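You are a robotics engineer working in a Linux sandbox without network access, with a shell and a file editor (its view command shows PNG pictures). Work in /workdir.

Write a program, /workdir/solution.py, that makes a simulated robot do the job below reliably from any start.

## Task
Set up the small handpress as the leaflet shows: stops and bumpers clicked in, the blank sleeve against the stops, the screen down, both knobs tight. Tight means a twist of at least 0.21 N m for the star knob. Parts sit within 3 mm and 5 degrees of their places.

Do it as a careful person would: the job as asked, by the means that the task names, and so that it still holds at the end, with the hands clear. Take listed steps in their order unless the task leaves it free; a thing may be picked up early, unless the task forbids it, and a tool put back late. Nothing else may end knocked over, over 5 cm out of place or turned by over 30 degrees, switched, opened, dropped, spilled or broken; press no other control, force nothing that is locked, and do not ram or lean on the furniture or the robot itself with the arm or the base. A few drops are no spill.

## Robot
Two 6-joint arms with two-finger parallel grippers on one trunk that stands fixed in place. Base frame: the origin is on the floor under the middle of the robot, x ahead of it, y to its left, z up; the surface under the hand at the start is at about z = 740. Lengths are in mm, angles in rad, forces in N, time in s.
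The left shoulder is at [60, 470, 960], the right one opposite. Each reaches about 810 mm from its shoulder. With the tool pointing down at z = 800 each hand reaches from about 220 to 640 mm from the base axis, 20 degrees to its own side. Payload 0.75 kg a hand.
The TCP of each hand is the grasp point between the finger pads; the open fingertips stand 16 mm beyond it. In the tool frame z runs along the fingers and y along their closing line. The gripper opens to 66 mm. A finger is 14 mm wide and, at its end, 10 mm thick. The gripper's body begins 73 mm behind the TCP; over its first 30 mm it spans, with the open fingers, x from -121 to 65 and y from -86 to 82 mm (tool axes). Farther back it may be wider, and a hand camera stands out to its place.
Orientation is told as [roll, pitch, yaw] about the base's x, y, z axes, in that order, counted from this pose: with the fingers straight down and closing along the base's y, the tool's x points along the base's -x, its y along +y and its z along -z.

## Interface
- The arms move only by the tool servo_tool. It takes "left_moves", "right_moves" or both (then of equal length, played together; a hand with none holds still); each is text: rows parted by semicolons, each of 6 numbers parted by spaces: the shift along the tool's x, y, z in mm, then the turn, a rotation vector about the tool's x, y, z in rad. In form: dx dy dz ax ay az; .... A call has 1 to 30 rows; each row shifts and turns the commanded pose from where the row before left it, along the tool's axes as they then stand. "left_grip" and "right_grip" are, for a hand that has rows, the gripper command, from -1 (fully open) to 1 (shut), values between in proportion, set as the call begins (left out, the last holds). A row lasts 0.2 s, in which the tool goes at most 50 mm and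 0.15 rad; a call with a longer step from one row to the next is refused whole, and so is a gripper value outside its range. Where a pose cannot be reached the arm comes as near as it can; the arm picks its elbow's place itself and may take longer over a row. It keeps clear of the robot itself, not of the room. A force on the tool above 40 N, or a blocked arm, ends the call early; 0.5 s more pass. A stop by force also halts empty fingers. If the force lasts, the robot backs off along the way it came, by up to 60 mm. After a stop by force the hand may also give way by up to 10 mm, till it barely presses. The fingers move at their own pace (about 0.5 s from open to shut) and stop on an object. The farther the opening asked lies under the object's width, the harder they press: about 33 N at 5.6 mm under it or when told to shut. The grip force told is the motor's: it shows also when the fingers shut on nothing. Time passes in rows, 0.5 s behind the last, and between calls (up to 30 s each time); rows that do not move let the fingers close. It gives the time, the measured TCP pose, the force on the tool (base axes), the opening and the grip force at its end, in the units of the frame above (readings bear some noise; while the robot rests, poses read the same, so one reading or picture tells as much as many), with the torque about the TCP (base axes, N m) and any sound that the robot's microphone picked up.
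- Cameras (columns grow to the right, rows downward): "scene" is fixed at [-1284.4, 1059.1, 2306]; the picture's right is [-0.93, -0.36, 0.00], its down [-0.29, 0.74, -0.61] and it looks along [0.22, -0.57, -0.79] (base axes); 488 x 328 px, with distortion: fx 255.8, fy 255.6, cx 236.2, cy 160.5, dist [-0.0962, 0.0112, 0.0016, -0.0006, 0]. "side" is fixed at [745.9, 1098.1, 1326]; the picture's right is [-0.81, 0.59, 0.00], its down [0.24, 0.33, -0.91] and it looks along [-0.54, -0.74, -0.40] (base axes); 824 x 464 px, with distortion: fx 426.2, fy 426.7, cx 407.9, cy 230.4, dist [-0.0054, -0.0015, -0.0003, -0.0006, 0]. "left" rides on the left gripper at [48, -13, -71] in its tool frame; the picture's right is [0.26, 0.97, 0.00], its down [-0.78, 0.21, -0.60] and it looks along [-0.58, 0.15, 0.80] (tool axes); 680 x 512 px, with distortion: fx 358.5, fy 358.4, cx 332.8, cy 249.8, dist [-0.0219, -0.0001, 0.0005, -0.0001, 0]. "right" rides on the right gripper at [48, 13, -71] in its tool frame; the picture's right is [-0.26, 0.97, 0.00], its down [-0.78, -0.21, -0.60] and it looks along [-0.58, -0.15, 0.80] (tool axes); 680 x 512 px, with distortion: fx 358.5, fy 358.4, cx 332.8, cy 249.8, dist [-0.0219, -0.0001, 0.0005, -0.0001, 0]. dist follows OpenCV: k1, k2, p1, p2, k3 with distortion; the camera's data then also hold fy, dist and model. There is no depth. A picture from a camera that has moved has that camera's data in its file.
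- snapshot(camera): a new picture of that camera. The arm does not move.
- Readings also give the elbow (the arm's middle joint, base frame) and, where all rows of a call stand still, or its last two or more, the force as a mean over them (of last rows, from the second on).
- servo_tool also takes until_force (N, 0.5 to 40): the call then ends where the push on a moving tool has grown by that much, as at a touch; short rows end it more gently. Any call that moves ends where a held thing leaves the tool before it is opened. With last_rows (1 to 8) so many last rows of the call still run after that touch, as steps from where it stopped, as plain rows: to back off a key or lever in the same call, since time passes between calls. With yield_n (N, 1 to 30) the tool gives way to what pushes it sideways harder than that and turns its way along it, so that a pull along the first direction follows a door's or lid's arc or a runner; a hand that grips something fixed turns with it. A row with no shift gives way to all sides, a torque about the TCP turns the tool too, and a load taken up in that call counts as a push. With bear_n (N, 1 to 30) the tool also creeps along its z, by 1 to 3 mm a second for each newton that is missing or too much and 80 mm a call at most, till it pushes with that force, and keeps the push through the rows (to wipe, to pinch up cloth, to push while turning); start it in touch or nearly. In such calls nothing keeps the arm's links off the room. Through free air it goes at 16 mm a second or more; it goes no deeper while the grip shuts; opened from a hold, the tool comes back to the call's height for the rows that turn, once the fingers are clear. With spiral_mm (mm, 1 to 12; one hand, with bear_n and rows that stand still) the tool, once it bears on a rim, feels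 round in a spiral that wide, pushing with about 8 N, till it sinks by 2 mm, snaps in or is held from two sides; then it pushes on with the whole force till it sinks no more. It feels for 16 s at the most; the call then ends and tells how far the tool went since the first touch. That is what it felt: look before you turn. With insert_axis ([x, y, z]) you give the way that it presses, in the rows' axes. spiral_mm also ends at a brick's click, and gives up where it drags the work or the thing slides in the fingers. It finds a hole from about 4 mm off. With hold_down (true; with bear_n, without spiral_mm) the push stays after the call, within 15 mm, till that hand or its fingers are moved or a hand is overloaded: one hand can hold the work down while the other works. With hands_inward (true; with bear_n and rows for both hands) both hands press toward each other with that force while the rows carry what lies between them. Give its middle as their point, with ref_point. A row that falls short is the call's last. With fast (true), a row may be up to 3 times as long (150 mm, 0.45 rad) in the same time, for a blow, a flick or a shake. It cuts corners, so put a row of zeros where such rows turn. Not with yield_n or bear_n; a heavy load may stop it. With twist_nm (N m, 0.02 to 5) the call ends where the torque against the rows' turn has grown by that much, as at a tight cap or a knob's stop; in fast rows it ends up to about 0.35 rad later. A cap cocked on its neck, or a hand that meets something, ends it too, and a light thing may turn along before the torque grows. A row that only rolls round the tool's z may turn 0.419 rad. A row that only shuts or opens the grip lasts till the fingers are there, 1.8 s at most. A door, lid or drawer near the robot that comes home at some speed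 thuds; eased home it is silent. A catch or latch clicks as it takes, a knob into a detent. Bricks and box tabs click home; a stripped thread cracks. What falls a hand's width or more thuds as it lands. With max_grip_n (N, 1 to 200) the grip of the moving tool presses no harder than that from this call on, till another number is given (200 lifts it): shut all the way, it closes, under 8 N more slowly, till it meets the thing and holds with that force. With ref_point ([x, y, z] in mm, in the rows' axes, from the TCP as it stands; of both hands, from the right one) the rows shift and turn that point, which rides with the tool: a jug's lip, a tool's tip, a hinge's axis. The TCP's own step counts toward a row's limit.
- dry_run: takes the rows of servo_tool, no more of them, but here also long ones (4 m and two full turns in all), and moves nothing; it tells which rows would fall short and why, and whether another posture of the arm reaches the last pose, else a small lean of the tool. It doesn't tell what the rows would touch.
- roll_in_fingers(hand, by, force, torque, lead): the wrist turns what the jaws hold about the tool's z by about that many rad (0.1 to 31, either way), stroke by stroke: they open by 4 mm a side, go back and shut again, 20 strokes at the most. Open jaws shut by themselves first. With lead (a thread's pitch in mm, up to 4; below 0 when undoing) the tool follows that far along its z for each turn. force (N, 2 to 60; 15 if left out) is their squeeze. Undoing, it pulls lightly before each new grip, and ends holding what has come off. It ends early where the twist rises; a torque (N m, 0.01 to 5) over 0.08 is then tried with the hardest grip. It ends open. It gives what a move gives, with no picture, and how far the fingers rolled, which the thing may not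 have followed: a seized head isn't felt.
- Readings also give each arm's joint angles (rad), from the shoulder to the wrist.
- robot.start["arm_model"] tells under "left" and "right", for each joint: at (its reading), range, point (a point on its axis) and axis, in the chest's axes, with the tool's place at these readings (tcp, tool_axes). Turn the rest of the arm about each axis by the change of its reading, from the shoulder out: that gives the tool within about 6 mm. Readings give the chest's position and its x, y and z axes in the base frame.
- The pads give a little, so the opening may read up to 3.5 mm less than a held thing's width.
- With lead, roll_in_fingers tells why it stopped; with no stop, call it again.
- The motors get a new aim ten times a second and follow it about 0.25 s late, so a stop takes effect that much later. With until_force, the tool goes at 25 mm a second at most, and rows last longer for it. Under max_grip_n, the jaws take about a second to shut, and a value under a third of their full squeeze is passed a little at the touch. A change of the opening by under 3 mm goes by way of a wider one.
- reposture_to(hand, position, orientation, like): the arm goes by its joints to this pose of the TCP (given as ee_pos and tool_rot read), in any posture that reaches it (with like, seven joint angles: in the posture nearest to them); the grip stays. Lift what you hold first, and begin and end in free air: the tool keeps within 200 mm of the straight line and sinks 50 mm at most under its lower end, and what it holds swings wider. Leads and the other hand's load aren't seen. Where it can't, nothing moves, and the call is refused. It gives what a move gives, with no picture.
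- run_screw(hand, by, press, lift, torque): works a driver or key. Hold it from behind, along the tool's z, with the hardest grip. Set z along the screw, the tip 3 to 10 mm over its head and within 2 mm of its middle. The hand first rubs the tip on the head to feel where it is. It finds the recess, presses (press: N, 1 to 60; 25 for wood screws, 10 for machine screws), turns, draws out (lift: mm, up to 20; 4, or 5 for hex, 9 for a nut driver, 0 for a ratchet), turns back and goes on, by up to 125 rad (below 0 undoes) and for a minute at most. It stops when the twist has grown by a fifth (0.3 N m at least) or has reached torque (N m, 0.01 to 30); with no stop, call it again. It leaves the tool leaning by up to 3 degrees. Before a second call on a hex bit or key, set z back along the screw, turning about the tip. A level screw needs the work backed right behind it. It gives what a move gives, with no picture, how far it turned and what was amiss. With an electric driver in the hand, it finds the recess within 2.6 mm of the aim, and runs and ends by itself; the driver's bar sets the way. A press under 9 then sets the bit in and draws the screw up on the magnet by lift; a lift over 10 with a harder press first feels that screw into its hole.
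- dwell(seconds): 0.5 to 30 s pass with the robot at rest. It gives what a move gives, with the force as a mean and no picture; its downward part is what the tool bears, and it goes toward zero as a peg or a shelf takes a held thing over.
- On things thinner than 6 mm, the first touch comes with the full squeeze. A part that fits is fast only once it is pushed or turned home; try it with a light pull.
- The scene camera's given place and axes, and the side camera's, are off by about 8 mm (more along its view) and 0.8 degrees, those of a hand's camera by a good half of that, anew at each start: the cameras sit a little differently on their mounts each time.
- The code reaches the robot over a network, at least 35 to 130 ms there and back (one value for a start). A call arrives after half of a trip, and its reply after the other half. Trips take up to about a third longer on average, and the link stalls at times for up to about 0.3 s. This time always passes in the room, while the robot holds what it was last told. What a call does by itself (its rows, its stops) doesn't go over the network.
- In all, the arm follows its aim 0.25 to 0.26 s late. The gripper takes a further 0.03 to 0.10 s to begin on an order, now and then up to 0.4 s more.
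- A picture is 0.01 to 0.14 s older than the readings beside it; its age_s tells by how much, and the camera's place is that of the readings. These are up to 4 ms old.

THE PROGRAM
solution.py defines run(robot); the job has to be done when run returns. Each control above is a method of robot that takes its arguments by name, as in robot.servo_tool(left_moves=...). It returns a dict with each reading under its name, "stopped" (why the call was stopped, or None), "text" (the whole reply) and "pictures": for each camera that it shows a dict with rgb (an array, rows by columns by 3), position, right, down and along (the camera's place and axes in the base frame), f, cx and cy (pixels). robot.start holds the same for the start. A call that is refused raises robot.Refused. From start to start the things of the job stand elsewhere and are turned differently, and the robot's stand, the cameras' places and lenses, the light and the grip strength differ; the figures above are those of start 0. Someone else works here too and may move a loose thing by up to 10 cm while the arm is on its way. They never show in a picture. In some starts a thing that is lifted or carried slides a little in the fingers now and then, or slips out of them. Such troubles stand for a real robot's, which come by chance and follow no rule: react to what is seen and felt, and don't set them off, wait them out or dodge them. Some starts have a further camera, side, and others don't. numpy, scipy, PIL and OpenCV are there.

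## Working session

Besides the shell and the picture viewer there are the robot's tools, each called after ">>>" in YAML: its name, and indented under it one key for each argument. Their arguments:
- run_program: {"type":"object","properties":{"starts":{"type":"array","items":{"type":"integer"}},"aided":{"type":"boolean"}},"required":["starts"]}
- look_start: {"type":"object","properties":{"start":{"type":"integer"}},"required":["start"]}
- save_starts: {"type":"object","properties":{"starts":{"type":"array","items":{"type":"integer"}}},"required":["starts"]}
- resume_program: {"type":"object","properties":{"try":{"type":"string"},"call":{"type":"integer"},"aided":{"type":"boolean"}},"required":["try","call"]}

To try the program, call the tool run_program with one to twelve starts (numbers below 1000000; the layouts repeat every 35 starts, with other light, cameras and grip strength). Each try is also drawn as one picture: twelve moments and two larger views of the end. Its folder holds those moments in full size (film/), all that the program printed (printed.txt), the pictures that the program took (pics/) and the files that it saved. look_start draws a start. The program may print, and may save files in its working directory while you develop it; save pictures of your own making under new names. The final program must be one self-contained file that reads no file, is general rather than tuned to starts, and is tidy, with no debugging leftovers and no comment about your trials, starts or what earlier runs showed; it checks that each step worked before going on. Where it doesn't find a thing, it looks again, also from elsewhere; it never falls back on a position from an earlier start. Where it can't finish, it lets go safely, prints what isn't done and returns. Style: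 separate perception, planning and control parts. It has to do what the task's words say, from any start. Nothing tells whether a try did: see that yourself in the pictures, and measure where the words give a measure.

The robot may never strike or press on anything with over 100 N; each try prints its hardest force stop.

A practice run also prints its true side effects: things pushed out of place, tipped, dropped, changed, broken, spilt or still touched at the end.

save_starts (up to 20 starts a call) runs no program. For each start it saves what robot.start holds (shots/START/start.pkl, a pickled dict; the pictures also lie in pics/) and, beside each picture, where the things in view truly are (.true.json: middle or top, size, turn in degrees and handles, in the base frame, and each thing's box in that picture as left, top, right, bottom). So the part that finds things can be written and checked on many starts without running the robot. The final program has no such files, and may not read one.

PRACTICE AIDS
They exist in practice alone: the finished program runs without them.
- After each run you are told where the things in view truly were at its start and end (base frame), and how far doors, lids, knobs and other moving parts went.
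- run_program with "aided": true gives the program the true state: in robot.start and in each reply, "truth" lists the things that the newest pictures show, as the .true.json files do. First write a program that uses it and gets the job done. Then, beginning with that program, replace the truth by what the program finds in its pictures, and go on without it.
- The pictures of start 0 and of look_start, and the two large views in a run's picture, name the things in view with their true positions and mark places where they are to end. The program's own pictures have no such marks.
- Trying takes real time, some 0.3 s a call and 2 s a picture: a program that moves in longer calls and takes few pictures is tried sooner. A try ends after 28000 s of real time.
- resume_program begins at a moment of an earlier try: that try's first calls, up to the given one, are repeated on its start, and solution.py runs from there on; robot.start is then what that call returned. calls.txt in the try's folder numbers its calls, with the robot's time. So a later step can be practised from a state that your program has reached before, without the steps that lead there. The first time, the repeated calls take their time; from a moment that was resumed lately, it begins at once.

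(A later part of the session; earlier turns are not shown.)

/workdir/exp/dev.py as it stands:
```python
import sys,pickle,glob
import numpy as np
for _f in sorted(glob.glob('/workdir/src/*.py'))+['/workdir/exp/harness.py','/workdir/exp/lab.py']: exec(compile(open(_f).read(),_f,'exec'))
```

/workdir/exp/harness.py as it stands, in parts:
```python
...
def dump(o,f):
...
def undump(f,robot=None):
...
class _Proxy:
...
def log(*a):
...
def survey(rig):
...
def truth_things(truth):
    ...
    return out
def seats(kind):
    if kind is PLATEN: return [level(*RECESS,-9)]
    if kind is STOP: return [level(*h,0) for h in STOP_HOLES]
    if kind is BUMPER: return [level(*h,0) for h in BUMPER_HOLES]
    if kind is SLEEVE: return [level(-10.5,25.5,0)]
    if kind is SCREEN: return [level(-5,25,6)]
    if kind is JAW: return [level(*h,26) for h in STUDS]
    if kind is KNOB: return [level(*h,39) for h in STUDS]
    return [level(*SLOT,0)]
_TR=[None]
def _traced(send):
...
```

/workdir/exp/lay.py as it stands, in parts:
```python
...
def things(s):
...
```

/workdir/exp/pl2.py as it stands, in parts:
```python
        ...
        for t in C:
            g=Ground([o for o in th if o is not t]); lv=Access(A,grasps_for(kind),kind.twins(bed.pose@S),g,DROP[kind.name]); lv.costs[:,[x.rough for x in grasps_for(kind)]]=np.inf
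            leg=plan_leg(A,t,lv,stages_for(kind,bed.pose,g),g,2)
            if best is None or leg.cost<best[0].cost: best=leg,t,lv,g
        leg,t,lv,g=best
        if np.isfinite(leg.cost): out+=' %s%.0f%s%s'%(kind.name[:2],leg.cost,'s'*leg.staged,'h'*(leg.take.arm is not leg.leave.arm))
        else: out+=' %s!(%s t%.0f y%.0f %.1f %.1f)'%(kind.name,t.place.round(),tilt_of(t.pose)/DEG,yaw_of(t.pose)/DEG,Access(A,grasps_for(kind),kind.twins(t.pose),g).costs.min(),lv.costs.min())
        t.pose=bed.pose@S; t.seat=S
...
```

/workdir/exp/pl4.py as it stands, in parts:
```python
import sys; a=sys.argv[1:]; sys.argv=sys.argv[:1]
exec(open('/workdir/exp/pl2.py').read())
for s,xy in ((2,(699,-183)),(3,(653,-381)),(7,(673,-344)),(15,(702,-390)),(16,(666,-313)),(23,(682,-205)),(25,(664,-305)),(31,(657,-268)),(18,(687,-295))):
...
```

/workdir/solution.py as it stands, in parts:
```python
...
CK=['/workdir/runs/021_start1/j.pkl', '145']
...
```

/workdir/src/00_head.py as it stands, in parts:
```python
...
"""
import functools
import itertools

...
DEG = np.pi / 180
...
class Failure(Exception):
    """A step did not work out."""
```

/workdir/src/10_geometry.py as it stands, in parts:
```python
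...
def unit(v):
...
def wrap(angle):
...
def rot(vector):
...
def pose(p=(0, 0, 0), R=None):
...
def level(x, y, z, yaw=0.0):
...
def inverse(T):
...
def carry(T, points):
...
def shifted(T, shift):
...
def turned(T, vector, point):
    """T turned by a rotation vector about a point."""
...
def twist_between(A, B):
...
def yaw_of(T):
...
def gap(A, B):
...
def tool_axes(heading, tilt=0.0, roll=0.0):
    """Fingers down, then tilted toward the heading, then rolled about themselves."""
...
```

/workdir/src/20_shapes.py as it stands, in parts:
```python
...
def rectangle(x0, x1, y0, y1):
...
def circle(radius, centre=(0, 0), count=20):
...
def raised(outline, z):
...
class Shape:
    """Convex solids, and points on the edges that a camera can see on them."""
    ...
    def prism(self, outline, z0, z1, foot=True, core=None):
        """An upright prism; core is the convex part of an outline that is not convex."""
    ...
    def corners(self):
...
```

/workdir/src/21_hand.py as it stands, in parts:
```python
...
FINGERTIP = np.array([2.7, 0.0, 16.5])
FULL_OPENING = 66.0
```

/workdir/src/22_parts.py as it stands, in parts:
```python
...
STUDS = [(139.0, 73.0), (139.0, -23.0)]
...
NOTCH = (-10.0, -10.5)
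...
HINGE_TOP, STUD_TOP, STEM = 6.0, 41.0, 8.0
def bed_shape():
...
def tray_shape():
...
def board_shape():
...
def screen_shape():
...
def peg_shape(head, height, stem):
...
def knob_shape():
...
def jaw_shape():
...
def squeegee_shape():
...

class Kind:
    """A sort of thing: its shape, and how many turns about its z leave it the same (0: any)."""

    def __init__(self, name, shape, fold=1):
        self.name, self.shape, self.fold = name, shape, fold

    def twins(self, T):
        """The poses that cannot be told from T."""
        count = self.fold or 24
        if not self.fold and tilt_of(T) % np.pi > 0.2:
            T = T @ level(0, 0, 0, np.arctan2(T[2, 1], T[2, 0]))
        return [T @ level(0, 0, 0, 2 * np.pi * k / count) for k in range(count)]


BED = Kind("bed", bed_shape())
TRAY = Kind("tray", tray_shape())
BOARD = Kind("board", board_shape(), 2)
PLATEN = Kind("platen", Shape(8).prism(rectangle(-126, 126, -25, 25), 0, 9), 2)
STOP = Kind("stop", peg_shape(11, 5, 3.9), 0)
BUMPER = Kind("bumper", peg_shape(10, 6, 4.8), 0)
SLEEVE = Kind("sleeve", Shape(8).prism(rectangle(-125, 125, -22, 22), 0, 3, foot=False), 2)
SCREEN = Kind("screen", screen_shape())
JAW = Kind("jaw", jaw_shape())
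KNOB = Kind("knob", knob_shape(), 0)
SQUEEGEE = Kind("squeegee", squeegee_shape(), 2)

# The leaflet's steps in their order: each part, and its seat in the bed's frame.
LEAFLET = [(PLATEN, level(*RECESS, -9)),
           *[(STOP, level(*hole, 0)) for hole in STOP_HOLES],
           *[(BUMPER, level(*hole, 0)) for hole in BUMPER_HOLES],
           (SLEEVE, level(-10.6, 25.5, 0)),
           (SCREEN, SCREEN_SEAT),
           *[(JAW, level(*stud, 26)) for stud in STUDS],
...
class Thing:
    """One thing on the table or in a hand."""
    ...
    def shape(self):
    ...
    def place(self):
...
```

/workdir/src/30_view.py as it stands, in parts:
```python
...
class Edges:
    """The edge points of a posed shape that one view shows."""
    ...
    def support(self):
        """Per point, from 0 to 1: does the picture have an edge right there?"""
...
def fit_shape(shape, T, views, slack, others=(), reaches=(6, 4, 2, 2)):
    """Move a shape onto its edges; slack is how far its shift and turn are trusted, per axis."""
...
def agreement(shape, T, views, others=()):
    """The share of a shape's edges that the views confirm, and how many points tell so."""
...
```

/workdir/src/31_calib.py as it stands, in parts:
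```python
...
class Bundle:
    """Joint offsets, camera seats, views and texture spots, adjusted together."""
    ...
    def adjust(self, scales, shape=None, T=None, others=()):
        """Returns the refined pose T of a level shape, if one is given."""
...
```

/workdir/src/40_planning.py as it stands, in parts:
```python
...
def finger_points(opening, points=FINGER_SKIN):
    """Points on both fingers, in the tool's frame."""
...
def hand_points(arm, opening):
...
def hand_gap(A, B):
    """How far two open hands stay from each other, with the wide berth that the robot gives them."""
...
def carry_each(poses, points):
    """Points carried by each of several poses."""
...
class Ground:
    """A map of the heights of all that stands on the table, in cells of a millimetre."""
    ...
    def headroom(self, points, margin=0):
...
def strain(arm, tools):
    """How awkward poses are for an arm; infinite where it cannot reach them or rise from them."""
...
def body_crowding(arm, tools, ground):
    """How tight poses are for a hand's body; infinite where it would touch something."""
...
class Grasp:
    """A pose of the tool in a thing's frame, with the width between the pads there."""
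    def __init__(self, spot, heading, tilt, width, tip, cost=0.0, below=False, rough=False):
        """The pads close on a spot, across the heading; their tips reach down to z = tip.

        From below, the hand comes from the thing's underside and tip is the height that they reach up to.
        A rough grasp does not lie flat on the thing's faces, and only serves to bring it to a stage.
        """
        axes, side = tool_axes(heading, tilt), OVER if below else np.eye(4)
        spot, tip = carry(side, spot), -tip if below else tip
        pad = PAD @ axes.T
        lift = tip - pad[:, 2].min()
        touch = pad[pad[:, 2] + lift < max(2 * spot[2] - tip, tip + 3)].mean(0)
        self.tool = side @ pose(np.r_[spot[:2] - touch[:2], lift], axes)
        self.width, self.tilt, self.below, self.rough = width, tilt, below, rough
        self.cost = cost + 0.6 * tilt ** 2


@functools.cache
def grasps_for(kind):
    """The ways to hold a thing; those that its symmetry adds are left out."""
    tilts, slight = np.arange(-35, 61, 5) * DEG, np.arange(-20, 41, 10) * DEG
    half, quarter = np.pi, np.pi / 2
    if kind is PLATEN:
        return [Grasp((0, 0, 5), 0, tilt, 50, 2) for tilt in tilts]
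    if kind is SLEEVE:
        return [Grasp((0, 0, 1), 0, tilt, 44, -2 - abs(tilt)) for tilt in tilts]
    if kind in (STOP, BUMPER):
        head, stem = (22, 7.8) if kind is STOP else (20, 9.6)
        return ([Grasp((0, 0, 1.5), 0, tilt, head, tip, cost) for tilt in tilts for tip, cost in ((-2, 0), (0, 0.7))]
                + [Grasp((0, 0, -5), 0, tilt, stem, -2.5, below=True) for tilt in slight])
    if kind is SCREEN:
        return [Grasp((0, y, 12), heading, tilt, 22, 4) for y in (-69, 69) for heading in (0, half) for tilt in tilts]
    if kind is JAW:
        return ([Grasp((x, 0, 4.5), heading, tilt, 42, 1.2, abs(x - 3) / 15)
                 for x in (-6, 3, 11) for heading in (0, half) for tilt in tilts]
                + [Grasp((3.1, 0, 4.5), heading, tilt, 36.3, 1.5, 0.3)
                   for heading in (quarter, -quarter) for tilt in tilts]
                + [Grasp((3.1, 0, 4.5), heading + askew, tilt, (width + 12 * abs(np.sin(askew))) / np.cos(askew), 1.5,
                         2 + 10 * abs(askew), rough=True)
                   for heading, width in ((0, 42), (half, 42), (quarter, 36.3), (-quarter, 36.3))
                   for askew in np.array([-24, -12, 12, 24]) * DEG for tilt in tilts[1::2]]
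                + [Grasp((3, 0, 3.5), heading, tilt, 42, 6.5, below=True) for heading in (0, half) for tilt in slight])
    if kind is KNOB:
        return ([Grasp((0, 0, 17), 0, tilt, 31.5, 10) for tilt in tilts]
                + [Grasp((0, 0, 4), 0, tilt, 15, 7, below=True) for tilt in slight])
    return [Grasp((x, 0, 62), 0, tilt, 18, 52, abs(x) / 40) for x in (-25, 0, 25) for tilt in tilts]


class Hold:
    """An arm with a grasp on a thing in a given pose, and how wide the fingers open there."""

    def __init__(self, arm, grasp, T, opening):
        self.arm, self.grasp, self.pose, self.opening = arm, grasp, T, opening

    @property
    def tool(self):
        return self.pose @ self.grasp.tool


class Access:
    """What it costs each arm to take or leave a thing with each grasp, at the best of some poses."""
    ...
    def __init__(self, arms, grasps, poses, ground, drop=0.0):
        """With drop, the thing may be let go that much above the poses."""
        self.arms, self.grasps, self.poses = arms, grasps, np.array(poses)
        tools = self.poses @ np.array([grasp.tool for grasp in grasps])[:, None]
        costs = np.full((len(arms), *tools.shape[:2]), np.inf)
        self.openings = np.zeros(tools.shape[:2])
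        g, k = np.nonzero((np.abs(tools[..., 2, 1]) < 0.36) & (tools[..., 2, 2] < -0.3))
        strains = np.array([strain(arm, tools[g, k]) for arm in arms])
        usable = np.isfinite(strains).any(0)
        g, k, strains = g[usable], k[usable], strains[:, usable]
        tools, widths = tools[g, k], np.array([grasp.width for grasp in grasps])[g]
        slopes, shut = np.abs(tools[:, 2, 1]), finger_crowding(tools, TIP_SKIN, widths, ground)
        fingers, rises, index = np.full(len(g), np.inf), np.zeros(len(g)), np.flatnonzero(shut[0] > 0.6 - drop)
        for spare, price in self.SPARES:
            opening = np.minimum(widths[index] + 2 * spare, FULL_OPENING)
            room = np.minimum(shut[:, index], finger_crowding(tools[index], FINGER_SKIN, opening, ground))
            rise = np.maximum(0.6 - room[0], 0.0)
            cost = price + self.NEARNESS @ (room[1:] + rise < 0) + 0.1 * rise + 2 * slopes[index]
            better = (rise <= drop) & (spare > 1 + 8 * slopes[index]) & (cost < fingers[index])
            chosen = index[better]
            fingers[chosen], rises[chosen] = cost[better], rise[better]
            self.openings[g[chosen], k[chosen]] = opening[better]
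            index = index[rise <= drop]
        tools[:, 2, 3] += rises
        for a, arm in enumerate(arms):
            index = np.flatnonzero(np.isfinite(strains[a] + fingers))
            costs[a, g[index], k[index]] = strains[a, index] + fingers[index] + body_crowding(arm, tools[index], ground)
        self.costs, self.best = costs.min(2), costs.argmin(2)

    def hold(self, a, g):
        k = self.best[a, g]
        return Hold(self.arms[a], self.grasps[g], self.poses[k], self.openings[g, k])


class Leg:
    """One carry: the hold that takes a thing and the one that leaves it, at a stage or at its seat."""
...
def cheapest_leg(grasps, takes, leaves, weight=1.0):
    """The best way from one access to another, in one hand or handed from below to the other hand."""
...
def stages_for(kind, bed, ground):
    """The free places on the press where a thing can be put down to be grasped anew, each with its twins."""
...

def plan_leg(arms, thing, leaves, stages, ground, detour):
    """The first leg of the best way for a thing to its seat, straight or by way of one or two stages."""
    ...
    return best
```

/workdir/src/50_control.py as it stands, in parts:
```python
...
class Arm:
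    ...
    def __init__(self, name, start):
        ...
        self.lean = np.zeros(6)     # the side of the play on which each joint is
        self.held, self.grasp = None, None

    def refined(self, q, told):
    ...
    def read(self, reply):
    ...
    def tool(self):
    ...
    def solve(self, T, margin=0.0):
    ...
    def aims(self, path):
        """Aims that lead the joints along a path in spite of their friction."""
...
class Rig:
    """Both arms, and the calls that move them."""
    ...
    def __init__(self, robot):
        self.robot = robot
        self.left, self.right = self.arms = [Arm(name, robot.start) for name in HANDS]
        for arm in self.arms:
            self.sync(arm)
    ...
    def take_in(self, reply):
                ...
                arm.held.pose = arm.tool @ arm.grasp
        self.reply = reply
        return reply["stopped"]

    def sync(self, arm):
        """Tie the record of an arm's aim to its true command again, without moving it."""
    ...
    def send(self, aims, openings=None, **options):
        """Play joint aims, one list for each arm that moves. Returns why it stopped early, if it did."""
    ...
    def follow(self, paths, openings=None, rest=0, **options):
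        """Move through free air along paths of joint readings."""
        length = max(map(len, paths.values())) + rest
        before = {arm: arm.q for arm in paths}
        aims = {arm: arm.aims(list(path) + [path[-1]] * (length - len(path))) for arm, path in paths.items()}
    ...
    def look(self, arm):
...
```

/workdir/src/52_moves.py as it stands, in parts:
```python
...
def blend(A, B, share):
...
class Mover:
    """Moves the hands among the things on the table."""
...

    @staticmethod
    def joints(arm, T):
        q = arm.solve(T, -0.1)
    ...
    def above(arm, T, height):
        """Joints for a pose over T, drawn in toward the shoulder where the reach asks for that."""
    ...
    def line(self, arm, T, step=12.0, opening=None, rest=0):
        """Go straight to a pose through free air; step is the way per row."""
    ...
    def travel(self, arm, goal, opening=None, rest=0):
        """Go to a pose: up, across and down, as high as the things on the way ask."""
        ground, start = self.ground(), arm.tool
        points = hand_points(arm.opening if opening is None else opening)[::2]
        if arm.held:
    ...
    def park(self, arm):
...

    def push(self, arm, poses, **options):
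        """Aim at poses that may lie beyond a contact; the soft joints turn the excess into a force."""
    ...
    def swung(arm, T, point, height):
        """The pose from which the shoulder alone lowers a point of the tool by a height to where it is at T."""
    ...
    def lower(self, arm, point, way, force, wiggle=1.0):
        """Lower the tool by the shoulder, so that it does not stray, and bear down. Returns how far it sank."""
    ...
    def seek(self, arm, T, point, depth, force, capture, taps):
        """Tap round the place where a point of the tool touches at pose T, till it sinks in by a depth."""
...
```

```bash
cd /workdir; wc -l exp/t*.py | tr '\n' ' '; grep -l "BUMPER" exp/t*.py | tr '\n' ' '; echo; grep -l "SCREEN" exp/t*.py | tr '\n' ' '; echo; cat exp/t17.py exp/t18.py exp/t20.py; cat > exp/lay3.py <<'E'
__name__='x'
exec(open('/workdir/exp/lay.py').read())
for s in range(35):
    th=things(s)
    print(s,' '.join('%s%s y%d t%d;'%(t['name'].split()[1][:3],[int(x) for x in t['centre']],t.get('yaw',0),t['tilt']) for t in th if t['name'] in('glass platen','sleeve screen','blank sleeve','screen board')))
E
python3 exp/lay3.py
```

```text
   23 exp/t1.py    13 exp/t10.py     4 exp/t11.py     9 exp/t12.py    11 exp/t13.py    14 exp/t14.py     8 exp/t15.py    10 exp/t16.py    20 exp/t17.py    17 exp/t18.py    21 exp/t19.py    15 exp/t2.py    21 exp/t20.py     5 exp/t3.py    15 exp/t4.py    29 exp/t5.py    20 exp/t6.py    23 exp/t7.py    19 exp/t8.py     9 exp/t9.py    14 exp/tq.py    17 exp/tq2.py    16 exp/tq3.py   353 total 
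exp/t9.py 
def kn(L): return [x for x in L.true('knob') if x[0][2]>790]
def arc(arm,p,tilt,height):
    hd=np.arctan2(*(p-arm.chain.shoulder)[1::-1]); g=Grasp((0,0,17),0,tilt,29.5,10)
    A=np.arange(-90,91,5); c=strain(arm,np.array([level(*p[:2],height,hd+a*DEG)@g.tool for a in A])); ok=A[c<3]
    return (ok.min(),ok.max()) if len(ok) else None
def run(robot):
    L=resume(robot); rig=L.rig; m=L.m; fresh(L)
    t=L.all(KNOB)[0]; S=seats(KNOB)[1]; p=(L.bed.pose@S)[:3,3]
    for arm in rig.arms: log(arm.name,[(k,arc(arm,p,k*DEG,810)) for k in range(20,56,5)])
    arm=L.arm=rig.right; o=rig.left; g=Grasp((0,0,17),0,40*DEG,29.5,10); L.hd=hd=np.arctan2(*(p-arm.chain.shoulder)[1::-1]); L.p=p; L.g=g
    take=best_hold(arm,g,KNOB.twins(t.pose),m.ground(t)); L.pick(t,take,name='held')
    L.goal=level(*p,hd+50*DEG)
    m.travel(arm,shifted(L.goal,15*Z)@inverse(arm.grasp),rest=1); L.observe(o,carry(L.bed.pose@S,[0,0,5]),200,25); V=both(L,arm,'over',(1.5,1.5,1.5,.04,.04,.02)); m.park(o)
    G=lambda z: shifted(L.goal,(z-39)*Z)@inverse(arm.grasp); tip=arm.grasp[:3,3]
    m.line(arm,m.swung(arm,G(41.5),tip,9)); ok=m.seek(arm,G(41.5),tip,1.0,4,1.0,5); rep(L,arm,'seek %s'%ok); L.look(arm,'in'); log(kn(L),extra(L)); L.ck('l')
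    T0=arm.tool; c=carry(T0,tip)
    for a in (25,50,75,100):
        bear(L,arm,[turned(T0,-Z*b*DEG,c) for b in np.linspace(a-25,a,6)[1:]],-3*Z,tip); rep(L,arm,'turn %d'%a); L.look(arm); log(kn(L),arm.torque,extra(L))
    L.ck('m')
    T=arm.tool; m.line(arm,shifted(T,4*Z),2); rep(L,arm,'lift'); L.look(arm,'lift'); log(kn(L),arm.torque,extra(L))
def kn(L): return [x for x in L.true('knob') if x[0][2]>790]
def run(robot):
    L=resume(robot); rig=L.rig; m=L.m; arm=L.arm; t=arm.held
    c=t.place.copy(); g=L.g.tool; arm.held=None; a0=L.hd+60*DEG; yaw=yaw_of(arm.tool@inverse(g)); z=c[2]
    at=lambda a: level(c[0],c[1],z,a)@g
    def arc(a,b,step): return [m.joints(arm,at(x)) for x in np.linspace(a,b,int(abs(a-b)/step)+2)[1:]]
    for n in range(30):
        m.grip(arm,44); start=yaw+120*DEG if yaw+120*DEG<L.hd+62*DEG else yaw+60*DEG
        rig.follow({arm:arc(yaw,start,.135)},rest=1); e0=twist_between(at(start),arm.tool)
        rig.send({arm:[arm.aim]},{arm:28}); K=arm.tool@inverse(g); y=arm.tool[:3,1]; d0=(K[:3,3]-c)@y; c+=.5*d0*y; w=arm.opening,arm.squeeze; tq=arm.torque[2]
        end=L.hd-60*DEG
        rig.send({arm:arm.aims(arc(start,end,.135))}); K=arm.tool@inverse(g); y=arm.tool[:3,1]; d1=(K[:3,3]-c)@y; c+=.5*d1*y; yaw=yaw_of(K); lag=(yaw-end)/DEG
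        z-=(start-yaw)/(2*np.pi)*1.0
        L.look(arm); log(n,'t %.0f'%L.robot.t,'%.0f..%.0f'%((start-L.hd)/DEG,(end-L.hd)/DEG),e0[:3],'d %.1f %.1f'%(d0,d1),'lag %.1f'%lag,w,arm.opening,arm.squeeze,'tq',tq,arm.torque[2],arm.force,kn(L),extra(L))
        if n%3==2: L.yaw=yaw; L.c=c; L.z=z; L.ck('n%d'%n)
        if kn(L)[0][0][2]<=815 or lag>3 or arm.opening>31.8: break
    L.yaw=yaw; L.c=c; L.z=z; L.ck('o'); L.look(arm,'end')
def facing(p,d,roll):
    z=unit(d); x=unit(-Z-(-Z@z)*z); return pose(p,np.c_[x,np.cross(z,x),z]@rot(Z*roll))
def dry(L,arm,T):
    A=arm.chain.forward(arm.aim); B=arm.chain.forward(arm.solve(T)+arm.sag); rows=[inverse(blend(A,B,i/10))@blend(A,B,(i+1)/10) for i in range(10)]
    r=L.robot.dry_run(**{arm.name+'_moves':';'.join(' '.join('%.5f'%x for x in (*r[:3,3],*rotvec(r))) for r in rows)}); log(r['text'][:500])
def run(robot):
    L=resume(robot); rig=L.rig; m=L.m; fresh(L); l,r=rig.arms; V=[]; P=np.array([380,0,1000.])
    m.park(l); m.travel(r,facing(P-40*Y,Y,0),66)
    for d,dist,rolls in ((-Y,150,(0,)),(-Y-X*.1-1.2*Z,190,(0,1.57,3.0,-1.57))):
        T=facing(P-110*Y*(dist>150),d,0); T=shifted(T,-(T@l.eye.mount)[:3,2]*dist)
        m.travel(l,T,66,rest=1)
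        for roll in rolls:
            q=r.solve(facing(P-40*Y,Y,roll)); log(roll,q)
            if q is None: continue
            rig.follow({r:rig.sweep(r,q)},rest=2); V.append((rig.look(l),r.tool)); log(hand_gap(l.tool,r.tool))
    dump(V,'hand.pkl')
    m.travel(l,facing(P+120*Y,-Y,0),66); rig.follow({r:rig.sweep(r,r.solve(facing(P-16*Y,Y,1.57)))},{r:8},rest=1)
    m.line(l,facing(P+60*Y,-Y,0),opening=40,rest=1); dry(L,l,facing(P+14*Y,-Y,0))
    for y in (40,25,18,14):
        m.line(l,facing(P+y*Y,-Y,0),6,rest=2); log(y,carry(inverse(r.tool),carry(l.tool,FINGERTIP)),l.aim-l.q,extra(L))
    L.look(l,'meet'); L.look(r,'meet')
0 pla[479, 224, 762] y-88 t0; sle[462, -418, 759] y0 t0; scr[475, 363, 768] y-88 t0;
1 pla[461, 158, 762] y-94 t0; sle[475, -467, 759] y-1 t0; scr[468, 363, 768] y86 t0; boa[467, 255, 749] y-94 t0;
2 pla[511, 333, 762] y-85 t0; sle[503, -318, 759] y-2 t0; scr[500, 472, 768] y-85 t0;
3 pla[450, 192, 762] y-88 t0; sle[474, -487, 759] y0 t0; scr[476, 384, 768] y-91 t0; boa[446, 288, 749] y-88 t0;
4 pla[458, 134, 762] y-89 t0; sle[462, -507, 759] y0 t0; scr[449, 332, 768] y89 t0; boa[457, 231, 749] y-89 t0;
5 pla[441, 213, 762] y-95 t0; sle[462, -407, 759] y0 t0; scr[497, 380, 768] y-114 t0;
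6 pla[467, 222, 762] y-83 t0; sle[462, -407, 759] y0 t0; scr[450, 360, 768] y-83 t0;
7 pla[477, 167, 762] y-93 t0; sle[478, -465, 759] y2 t0; scr[485, 306, 768] y-93 t0; boa[483, 264, 749] y-93 t0;
8 pla[535, 185, 762] y-94 t0; sle[514, -463, 759] y1 t0; scr[545, 324, 768] y-94 t0;
9 pla[494, 210, 762] y-90 t0; sle[501, -412, 759] y0 t0; scr[525, 390, 768] y83 t0; boa[493, 307, 749] y-90 t0;
10 pla[469, 275, 762] y-98 t0; sle[462, -357, 759] y0 t0; scr[443, 434, 768] y81 t0;
11 pla[456, 231, 762] y-95 t0; sle[450, -434, 759] y-7 t0; scr[467, 370, 768] y-95 t0;
12 pla[514, 180, 762] y-95 t0; sle[526, -478, 759] y-4 t0; scr[514, 349, 768] y76 t0;
13 pla[468, 226, 762] y-85 t0; sle[445, -414, 759] y0 t0; scr[456, 365, 768] y-85 t0;
14 pla[462, 217, 762] y-98 t0; sle[462, -407, 759] y0 t0; scr[481, 355, 768] y-98 t0;
15 pla[509, 152, 762] y-87 t0; sle[512, -457, 759] y0 t0; scr[472, 352, 768] y-78 t0; boa[503, 249, 749] y-87 t0;
16 pla[444, 203, 762] y-98 t0; sle[462, -407, 759] y0 t0; scr[496, 389, 768] y93 t0; boa[457, 299, 749] y-98 t0;
17 pla[480, 135, 762] y-79 t0; sle[462, -507, 759] y0 t0; scr[455, 272, 768] y-79 t0; boa[462, 231, 749] y-79 t0;
18 pla[576, 229, 762] y-86 t0; sle[562, -407, 759] y0 t0; scr[565, 368, 768] y-86 t0;
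19 pla[476, 278, 762] y-87 t0; sle[462, -357, 759] y0 t0; scr[468, 417, 768] y-87 t0; boa[470, 375, 749] y-87 t0;
20 pla[471, 242, 762] y-88 t0; sle[462, -407, 759] y0 t0; scr[507, 376, 768] y98 t0;
21 pla[525, 213, 762] y-95 t0; sle[512, -407, 759] y0 t0; scr[499, 383, 768] y79 t0; boa[535, 310, 749] y-95 t0;
22 pla[478, 172, 762] y-92 t0; sle[480, -464, 759] y2 t0; scr[483, 311, 768] y-92 t0; boa[481, 269, 749] y-92 t0;
23 pla[440, 330, 762] y-94 t0; sle[479, -310, 759] y1 t0; scr[449, 469, 768] y-94 t0; boa[446, 427, 749] y-94 t0;
24 pla[507, 150, 762] y-91 t0; sle[517, -460, 759] y1 t0; scr[535, 322, 768] y-83 t0; boa[509, 247, 749] y-91 t0;
25 pla[467, 216, 762] y-90 t0; sle[462, -407, 759] y0 t0; scr[485, 404, 768] y-94 t0;
26 pla[488, 242, 762] y-86 t0; sle[440, -431, 759] y-4 t0; scr[478, 381, 768] y-86 t0; boa[481, 339, 749] y-86 t0;
27 pla[442, 225, 762] y-94 t0; sle[453, -417, 759] y2 t0; scr[452, 363, 768] y-94 t0; boa[449, 321, 749] y-94 t0;
28 pla[474, 233, 762] y-86 t0; sle[462, -407, 759] y0 t0; scr[465, 372, 768] y-86 t0;
29 pla[482, 289, 762] y-88 t0; sle[468, -392, 759] y2 t0; scr[478, 428, 768] y-88 t0;
30 pla[464, 288, 762] y-86 t0; sle[482, -356, 759] y0 t0; scr[453, 426, 768] y-86 t0;
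31 pla[462, 263, 762] y-90 t0; sle[469, -374, 759] y-3 t0; scr[462, 402, 768] y-90 t0; boa[462, 360, 749] y-90 t0;
32 pla[473, 131, 762] y-83 t0; sle[462, -507, 759] y0 t0; scr[457, 269, 768] y-83 t0; boa[462, 227, 749] y-83 t0;
33 pla[479, 156, 762] y-93 t0; sle[467, -461, 759] y1 t0; scr[507, 316, 768] y79 t0; boa[484, 253, 749] y-93 t0;
34 pla[482, 214, 762] y-93 t0; sle[462, -407, 759] y0 t0; scr[491, 353, 768] y-93 t0; boa[488, 311, 749] y-93 t0;
```

```bash
cd /workdir; cat exp/t7.py exp/t8.py exp/t9.py exp/t10.py exp/t16.py | cut -c1-330
```

```text
def run(robot):
    L=resume(robot); rig=L.rig; m=L.m; kind=STOP; rng=np.random.default_rng(0)
    t=[t for t in L.all(kind) if tilt_of(t.pose)<.3][0]; S=seats(kind)[1]
    _,take,leave=plan_carry(rig.arms,kind,t.pose,kind.twins(L.bed.pose@pose((0,0,4.5))@S),m.ground(t))
    arm=take.arm; L.pick(t,take,name='held'); o=rig.other(arm)
    G=lambda z: shifted(leave.pose,(z-4.5)*Z)@inverse(arm.grasp)
    m.travel(arm,G(35),rest=1); v=L.look(arm,'over'); L.refit(L.bed,[v],[2,2,1,.002,.002,.005],(4,3,2)); L.observe(o,carry(L.bed.pose,S[:3,3]),200,18); L.ck('p')
    tip=carry(arm.grasp,[0,0,-9]); where=lambda: carry(inverse(L.bed.pose@S)@arm.tool,tip)
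    for k in range(12):
        a=rng.uniform(0,7); off=np.array([np.cos(a),np.sin(a),0])*(0,1.5,3)[k%3]; H=lambda z: shifted(G(z),off)
        m.line(arm,H(14)); e=rig.settle(arm,H(13),tip,tolerance=.8,lever=20,tries=3); s='off %s hover %s'%(off[:2],where())
        if k<3: L.look(o,'hover')
        bear(L,arm,[H(11),H(9),H(7)],-2*Z,tip); s+=' down %s %.0f'%(where(),arm.force[2])
        if k<3: L.look(o,'down')
        for n in range(4):
            z=where()[2]
            if z<-4: break
            bear(L,arm,swirl(H(z+9-1),np.r_[np.linspace(.5,2.5+n,26),1.5,1,.5,0],phase=rng.uniform(0,7)),-3*Z,tip); s+='\n      swirl %s %.0f'%(where(),arm.force[2])
            bear(L,arm,[shifted(arm.tool,-d*Z) for d in (1.5,3,4)],-2*Z,tip); s+=' push %s %.0f'%(where(),arm.force[2])
        log(s,extra(L))
        if k<3: L.look(o,'end')
        m.line(arm,shifted(arm.tool,14*Z),5)
    L.look(arm,'last')
def run(robot):
    L=resume(robot); rig=L.rig; m=L.m; kind=STOP; rng=np.random.default_rng(0); arm=rig.right; S=seats(kind)[1]
    T0=shifted(arm.tool,carry(L.bed.pose@S,[-1.4,1.9,-2.1])-carry(arm.tool@arm.grasp,[0,0,-9]))
    tip=carry(arm.grasp,[0,0,-9]); where=lambda: (carry(arm.tool,tip)-carry(T0,tip))
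    for k in range(20):
        a=rng.uniform(0,7); off=np.array([np.cos(a),np.sin(a),0])*3; H=lambda z: shifted(T0,off+z*Z); t0=L.robot.t
        m.line(arm,H(5)); e=rig.settle(arm,H(4),tip,tolerance=.8,lever=20,tries=1); s='off %s'%(off[:2])
        bear(L,arm,[H(2),H(0),H(-2)],-2*Z,tip); s+=' down %s %.0f'%(where(),arm.force[2])
        if k%3==0:
            spiral(L,arm,8,5); s+=' spiral %s'%where(); resync(L,arm)
        else:
          for n in range(4):
            z=where()[2]
            if z<-2: break
            rub(L,arm,swirl(H(-1),np.r_[np.linspace(1,3.5+n/2,26),2.5,1.5,.5,0],phase=rng.uniform(0,7)),-3*Z,(0,2,4)[k%3],tip); s+='\n      swirl%d %s %.0f'%(k%3,where(),arm.force[2])
            bear(L,arm,[shifted(arm.tool,-d*Z) for d in (1.5,3)],-2*Z,tip); s+=' push %s %.0f'%(where(),arm.force[2])
        log(s,extra(L),'%.0f s'%(L.robot.t-t0))
        m.line(arm,shifted(arm.tool,12*Z),5)
    L.look(arm,'last')
def run(robot):
    L=resume(robot); rig=L.rig; m=L.m; t=L.one(SCREEN); S=seats(SCREEN)[0]
    _,take,leave=plan_carry(rig.arms,SCREEN,t.pose,[L.bed.pose@S],m.ground(t)); arm=L.arm=take.arm; o=rig.other(arm); log(take.grasp.tool[:3,3],take.grasp.tilt/DEG)
    L.pick(t,take,name='held'); G=lambda z: shifted(L.bed.pose@S,(z-6)*Z)
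    m.travel(arm,G(60)@inverse(arm.grasp),rest=1); L.observe(o,carry(L.bed.pose,[130,25,40]),230,35); V=both(L,arm,'over'); L.refit(L.bed,V,[2,2,1,.002,.002,.005],(4,3,2)); L.ck('s')
    m.line(arm,G(47)@inverse(arm.grasp)); both(L,arm,'near'); ok=seek(L,arm,G(41),[144,0,0],5,1.5); rep(L,arm,'seek'); both(L,arm,'in')
    for z in (30,22,14,6,2):
        bear(L,arm,swirl(G(z)@inverse(arm.grasp),[1,1,1,1,.5,0],5),-1*Z,FINGERTIP); rep(L,arm,'down%d'%z)
    both(L,arm,'down'); L.release(arm,36); L.look(o,'end'); log(L.true('screen')); t.pose=L.bed.pose@S; L.ck('t')
def run(robot):
    L=resume(robot); rig=L.rig; m=L.m
    t=L.all(JAW)[1]; S=seats(JAW)[1]; log([j.place for j in L.all(JAW)])
    leave=fetch(L,t,[L.bed.pose@S]); arm=L.arm=leave.arm; o=rig.other(arm); L.hold=leave
    G=lambda z: shifted(L.bed.pose@S,(z-26)*Z)
    m.travel(arm,G(58)@inverse(arm.grasp),rest=1); L.observe(o,carry(L.bed.pose@S,[0,0,20]),200,30); V=both(L,arm,'over',(1.5,1.5,1.5,.04,.04,.02)); L.ck('i')
    ok=seek(L,arm,G(41),[0,0,0],4,2); rep(L,arm,'seek'); both(L,arm,'in',(1.5,1.5,1.5,.04,.04,.02))
    for z in (32,27):
        bear(L,arm,swirl(G(z)@inverse(arm.grasp),[1,1,1,1,.5,0],5),-1*Z,FINGERTIP); rep(L,arm,'down%d'%z)
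    L.release(arm,leave.opening); L.look(o,'end'); log(L.true('jaw')); t.pose=L.bed.pose@S
    L.ck('j'); t=L.all(KNOB)[0]; S=seats(KNOB)[1]
    leave=fetch(L,t,STOP.twins(L.bed.pose@S)); arm=L.arm=leave.arm; o=rig.other(arm); L.hold=leave; L.goal=leave.pose
    m.travel(arm,shifted(L.goal,15*Z)@inverse(arm.grasp),rest=1); L.observe(o,carry(L.bed.pose@S,[0,0,5]),200,25); V=both(L,arm,'over',(1.5,1.5,1.5,.04,.04,.02)); L.ck('k')
def run(robot):
    rig=Rig(robot); rng=np.random.default_rng(0); out=[]
    for a in rig.arms: a.sag=np.array([0,-19,-5,0,-2,0])*1e-3; rig.sync(a)
    Q=[q for q in np.array(SURVEY)]+[PARKED,np.array([0,.75,.7,0,.9,0]),np.array([0,.6,.9,0,1.5,0]),np.array([0,.1,1.8,0,.6,0]),np.array([0,.55,1.0,.8,.8,0])]
    for q in Q:
        for sg in (1,-1):
            for arm in rig.arms: pass
            rig.send({a:rig.sweep(a,q-sg*.04+a.sag,start=a.aim)+[q+a.sag]*3 for a in rig.arms})
            out.append([(a.q,a.aim-a.q,sg) for a in rig.arms])
    pickle.dump(out,open('sag.pkl','wb'))
```

```bash
cd /workdir; python3 - <<'E'
p='src/00_head.py'; s=open(p).read()
s=s.replace("import functools\n","import copy\nimport functools\n")
open(p,'w').write(s)

p='src/22_parts.py'; s=open(p).read()
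a=s.index('class Kind:'); b=s.index('# The leaflet')
s=s[:a]+'''class Kind:
    """A sort of thing, with its shape.

    Fold is how many turns about its z leave it the same (0: any), drop how far over its seat it may
    be let go, and squeeze the hardest grip that it gets.
    """

    def __init__(self, name, shape, fold=1, drop=0.0, squeeze=200):
        self.name, self.shape, self.fold, self.drop, self.squeeze = name, shape, fold, drop, squeeze

    def twins(self, T, count=24):
        """The poses that cannot be told from T."""
        count = self.fold or count
        if not self.fold and abs(T[2, 2]) < 0.98:
            T = T @ level(0, 0, 0, np.arctan2(T[2, 1], T[2, 0]))
        return [T @ level(0, 0, 0, 2 * np.pi * k / count) for k in range(count)]


BED = Kind("bed", bed_shape())
TRAY = Kind("tray", tray_shape())
BOARD = Kind("board", board_shape(), fold=2)
PLATEN = Kind("platen", Shape(8).prism(rectangle(-126, 126, -25, 25), 0, 9), fold=2, drop=1)
STOP = Kind("stop", peg_shape(11, 5, 3.9), fold=0, drop=4)
BUMPER = Kind("bumper", peg_shape(10, 6, 4.8), fold=0, drop=4)
SLEEVE = Kind("sleeve", Shape(8).prism(rectangle(-125, 125, -22, 22), 0, 3, foot=False), fold=2, drop=5, squeeze=12)
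SCREEN = Kind("screen", screen_shape())
JAW = Kind("jaw", jaw_shape(), drop=3)
KNOB = Kind("knob", knob_shape(), fold=0)
SQUEEGEE = Kind("squeegee", squeegee_shape(), fold=2)

'''+s[b:]
open(p,'w').write(s)

p='src/40_planning.py'; s=open(p).read()
s=s.replace('''        self.cost = cost + 0.6 * tilt ** 2

''','''        self.cost = cost + 0.6 * tilt ** 2

    def as_held(self, T):
        """This grasp as it has come out, with the thing at T in the tool's frame."""
        held = copy.copy(self)
        held.tool, held.cost = inverse(T), 0.0
        return held

''')
s=s.replace('''    return [Grasp((x, 0, 62)''','''    if kind is TRAY:
        return ([Grasp((28, y, 6), heading, tilt, 20, 2.5, abs(y) / 100)
                 for y in (-35, 0, 30, 55) for heading in (quarter, -quarter) for tilt in tilts[::2]]
                + [Grasp((x, 104, 8), heading, tilt, 16, 3, 2)
                   for x in (-110, -50, 10, 70) for heading in (0, half) for tilt in tilts[::2]])
    return [Grasp((x, 0, 62)''')
s=s.replace('''    def __init__(self, arm, grasp, T, opening):
        self.arm, self.grasp, self.pose, self.opening = arm, grasp, T, opening
''','''    def __init__(self, arm, grasp, T, opening, arc=0.0):
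        self.arm, self.grasp, self.pose, self.opening, self.arc = arm, grasp, T, opening, arc
''')
s=s.replace('''"""An arm with a grasp on a thing in a given pose, and how wide the fingers open there."""''','''"""An arm's grasp on a thing in a given pose, how wide the fingers open there, and how far it can turn."""''')
s=s.replace('''        self.costs, self.best = costs.min(2), costs.argmin(2)

    def hold(self, a, g):
        k = self.best[a, g]
        return Hold(self.arms[a], self.grasps[g], self.poses[k], self.openings[g, k])
''','''        self.table, self.costs, self.best = costs, costs.min(2), costs.argmin(2)
        self.arcs = np.zeros(self.costs.shape)

    def for_turning(self, enough=2.4):
        """With poses that go round once: prefer wide clockwise arcs, and begin at their start."""
        count = len(self.poses)
        step, best = 2 * np.pi / count, np.full(self.costs.shape, np.inf)
        worst = self.table
        for length in range(1, int(enough / step) + 1):
            worst = np.maximum(worst, np.roll(self.table, length, 2))
            costs = 0.25 * worst.min(2) + 2.5 * (enough - length * step)
            better = costs < best
            best[better], self.best[better], self.arcs[better] = costs[better], worst.argmin(2)[better], length * step
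        self.costs = best
        return self

    def hold(self, a, g):
        k = self.best[a, g]
        return Hold(self.arms[a], self.grasps[g], self.poses[k], self.openings[g, k], self.arcs[a, g])

    def cheapest(self):
        """The best hold of all, if there is any."""
        costs = self.costs + [grasp.cost for grasp in self.grasps]
        return self.hold(*np.unravel_index(costs.argmin(), costs.shape)) if np.isfinite(costs.min()) else None


class InHand(Access):
    """The access to a thing that an arm holds already, with the last of the grasps."""

    def __init__(self, arms, grasps, arm):
        self.arms, self.grasps = arms, grasps
        self.costs = np.full((len(arms), len(grasps)), np.inf)
        self.costs[arms.index(arm), -1] = 0.0

    def hold(self, a, g):
        return None
''')
a=s.index('def plan_leg')
s=s[:a]+'''def plan_leg(arms, thing, bed, seat, ground, detour):
    """The first leg of the best way for a thing to its seat, straight or by way of one or two stages."""
    kind, holders = thing.kind, [arm for arm in arms if arm.held is thing]
    grasps = grasps_for(kind) + [arm.style.as_held(arm.grasp) for arm in holders]
    takes = InHand(arms, grasps, *holders) if holders else Access(arms, grasps, kind.twins(thing.pose), ground, 1.0)
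    if not np.isfinite(takes.costs.min()):
        return Leg(np.inf)
    if kind is KNOB:
        leaves = Access(arms, grasps, kind.twins(bed @ seat, 48), ground).for_turning()
    else:
        leaves = Access(arms, grasps, kind.twins(bed @ seat), ground, kind.drop)
    leaves.costs[:, [grasp.rough for grasp in grasps]] = np.inf
    best = cheapest_leg(grasps, takes, leaves, 1.5)
    if best.cost <= takes.costs.min() + 1.5 * leaves.costs.min() + detour + 1:
        return best
    stages = [Access(arms, grasps, stage, ground, 1.5) for stage in stages_for(kind, bed, ground)]
    last = [cheapest_leg(grasps, stage, leaves, 1.5).cost for stage in stages]
    for stage, onward in zip(stages, last):
        onward = min(onward, *(cheapest_leg(grasps, stage, other).cost + detour + cost
                               for other, cost in zip(stages, last)))
        leg = cheapest_leg(grasps, takes, stage)
        if leg.cost + detour + onward < best.cost:
            best = Leg(leg.cost + detour + onward, leg.take, leg.leave, True)
    return best


def plan_meeting(giver, taker, kind, grasp):
    """A pose in the air for the thing that one hand holds from below, and its twin for the other hand's grasp."""
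    along = rot(-X * taker.side * np.pi / 2)
    poses = np.array([pose((x, y, 1000), rot(Z * swing) @ rot(X * rise) @ along @ rot(Z * roll))
                      for x, y in ((380, 0), (430, 0), (340, 0)) for swing in (0, 0.35, -0.35)
                      for rise in (0, 0.35, -0.35) for roll in np.arange(12) * np.pi / 6])
    gives = inverse(giver.grasp)
    twins = [twin for twin in kind.twins(np.eye(4)) if abs((twin @ grasp.tool)[:3, 1] @ gives[:3, 1]) < 0.3]
    if not twins:
        raise Failure(f"the {kind.name} cannot be handed over")
    costs = np.array([strain(giver, poses @ gives) + strain(taker, poses @ twin @ grasp.tool)
                      + 3 * (1 + gives[:3, 2] @ (twin @ grasp.tool)[:3, 2]) for twin in twins])
    t, k = np.unravel_index(costs.argmin(), costs.shape)
    if not np.isfinite(costs[t, k]):
        raise Failure("the hands cannot meet")
    return poses[k], twins[t]


def plan_hook(arms, bed, ground):
    """An arm and a pose for its shut fingers in the bed's notch, from which they can pull the bed nearer."""
    toward = -np.sign(bed[0, 0])
    spot, best = carry(bed, (NOTCH[0] + 9 * toward, NOTCH[1], -5)), (np.inf, None, None)
    for arm in arms:
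        heading = np.arctan2(*(spot - arm.chain.shoulder)[1::-1])
        tilts = np.arange(0, 45, 5) * DEG
        tools = np.array([pose(spot, tool_axes(heading, tilt)) @ pose(-FINGERTIP) for tilt in tilts])
        costs = strain(arm, tools) + body_crowding(arm, tools, ground) + tilts ** 2
        if costs.min() < best[0]:
            best = costs.min(), arm, tools[costs.argmin()]
    return best[1:]


def plan_touch(arms, spot, ground):
    """An arm and a pose in which its shut fingertips rest on a spot."""
    best = np.inf, None, None
    for arm in arms:
        heading = np.arctan2(*(spot - arm.chain.shoulder)[1::-1])
        tilts = np.arange(0, 60, 5) * DEG
        tools = np.array([pose((*spot[:2], 0), tool_axes(heading, tilt)) @ pose(-FINGERTIP) for tilt in tilts])
        tools[:, 2, 3] += spot[2] - carry_each(tools, finger_points(0))[..., 2].min(1)
        costs = strain(arm, tools) + body_crowding(arm, tools, ground) + 2 * tilts ** 2
        costs[ground.headroom(carry_each(tools, finger_points(0)), 2) < -1.5] = np.inf
        if costs.min() < best[0]:
            best = costs.min(), arm, tools[costs.argmin()]
    if best[1] is None:
        raise Failure("no hand can press there")
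    return best[1:]


def plan_view(arm, spot, distance, elevation, swing, other):
    """A pose of the tool from which its camera looks at a spot, clear of the other hand; None if there is none."""
    heading = np.arctan2(*(spot - arm.chain.shoulder)[1::-1]) + swing
    T = pose(spot, tool_axes(heading, 54 * DEG - elevation))
    for away in range(distance, 520, 15):
        S = shifted(T, -(T @ arm.eye.mount)[:3, 2] * (away - 87))
        if arm.solve(S) is not None and min(hand_gap(S, other), hand_gap(S, shifted(other, -40 * Z))) > 25:
            return S
    return None


'''
open(p,'w').write(s)

p='src/50_control.py'; s=open(p).read()
s=s.replace("        self.held, self.grasp = None, None\n","""        self.astray = False         # is the record of the aim in doubt?
        self.held, self.grasp, self.style = None, None, None    # a thing, its pose in the tool's frame, its Grasp
""")
s=s.replace("""        self.robot = robot
        self.left""","""        self.robot = robot
        self.sounds = []
        self.left""")
s=s.replace("""        self.reply = reply
        return reply["stopped"]""","""        self.reply = reply
        self.sounds += [line for line in reply["text"].splitlines() if line.startswith("heard")]
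        return reply["stopped"]""")
s=s.replace("""        length = max(map(len, paths.values())) + rest
""","""        for arm in paths:
            if arm.astray:
                self.sync(arm)
        length = max(map(len, paths.values())) + rest
""")
open(p,'w').write(s)

p='src/52_moves.py'; s=open(p).read()
s=s.replace("hand_points(arm.opening if opening is None else opening)[::2]","hand_points(arm, arm.opening if opening is None else opening)[::2]")
a=s.index('    def push('); b=s.index('    @staticmethod\n    def swung')
s=s[:a]+'''    def rise(self, arm, height, step=10.0, rest=0):
        self.line(arm, arm.eye.tool(self.above(arm, arm.tool, height)), step, rest=rest)

    def hover(self, arm, T, distance, opening):
        """A free pose near T from which the hand's camera sees what the fingers reach at T."""
        ground, points = self.ground(), hand_points(arm, opening)[::2]
        for share in (0.6, 0.3):
            S = shifted(T, distance * unit((1 - share) * Z - share * T[:3, 2]))
            if arm.solve(S) is not None and ground.headroom(carry(S, points), 12) > 18:
                return S
        return arm.eye.tool(self.above(arm, T, distance))

    def grip(self, arm, opening, force=200):
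        self.rig.send({arm: [arm.aim]}, {arm: opening}, max_grip_n=force)

    def bear(self, arm, poses, force, point, **options):
        """Follow poses while a point of the tool exerts a force."""
        load = arm.load(force, point)
        return self.rig.send({arm: [aim + load for aim in arm.aims([self.joints(arm, T) for T in poses])]}, **options)

    def drag(self, arm, shift):
        """Shift the tool against the friction of what it pulls, and ease off. Returns how far it came."""
        start, way, lead = arm.tool, unit(shift), np.zeros(3)
        for _ in range(int(np.linalg.norm(shift) / 12) + 9):
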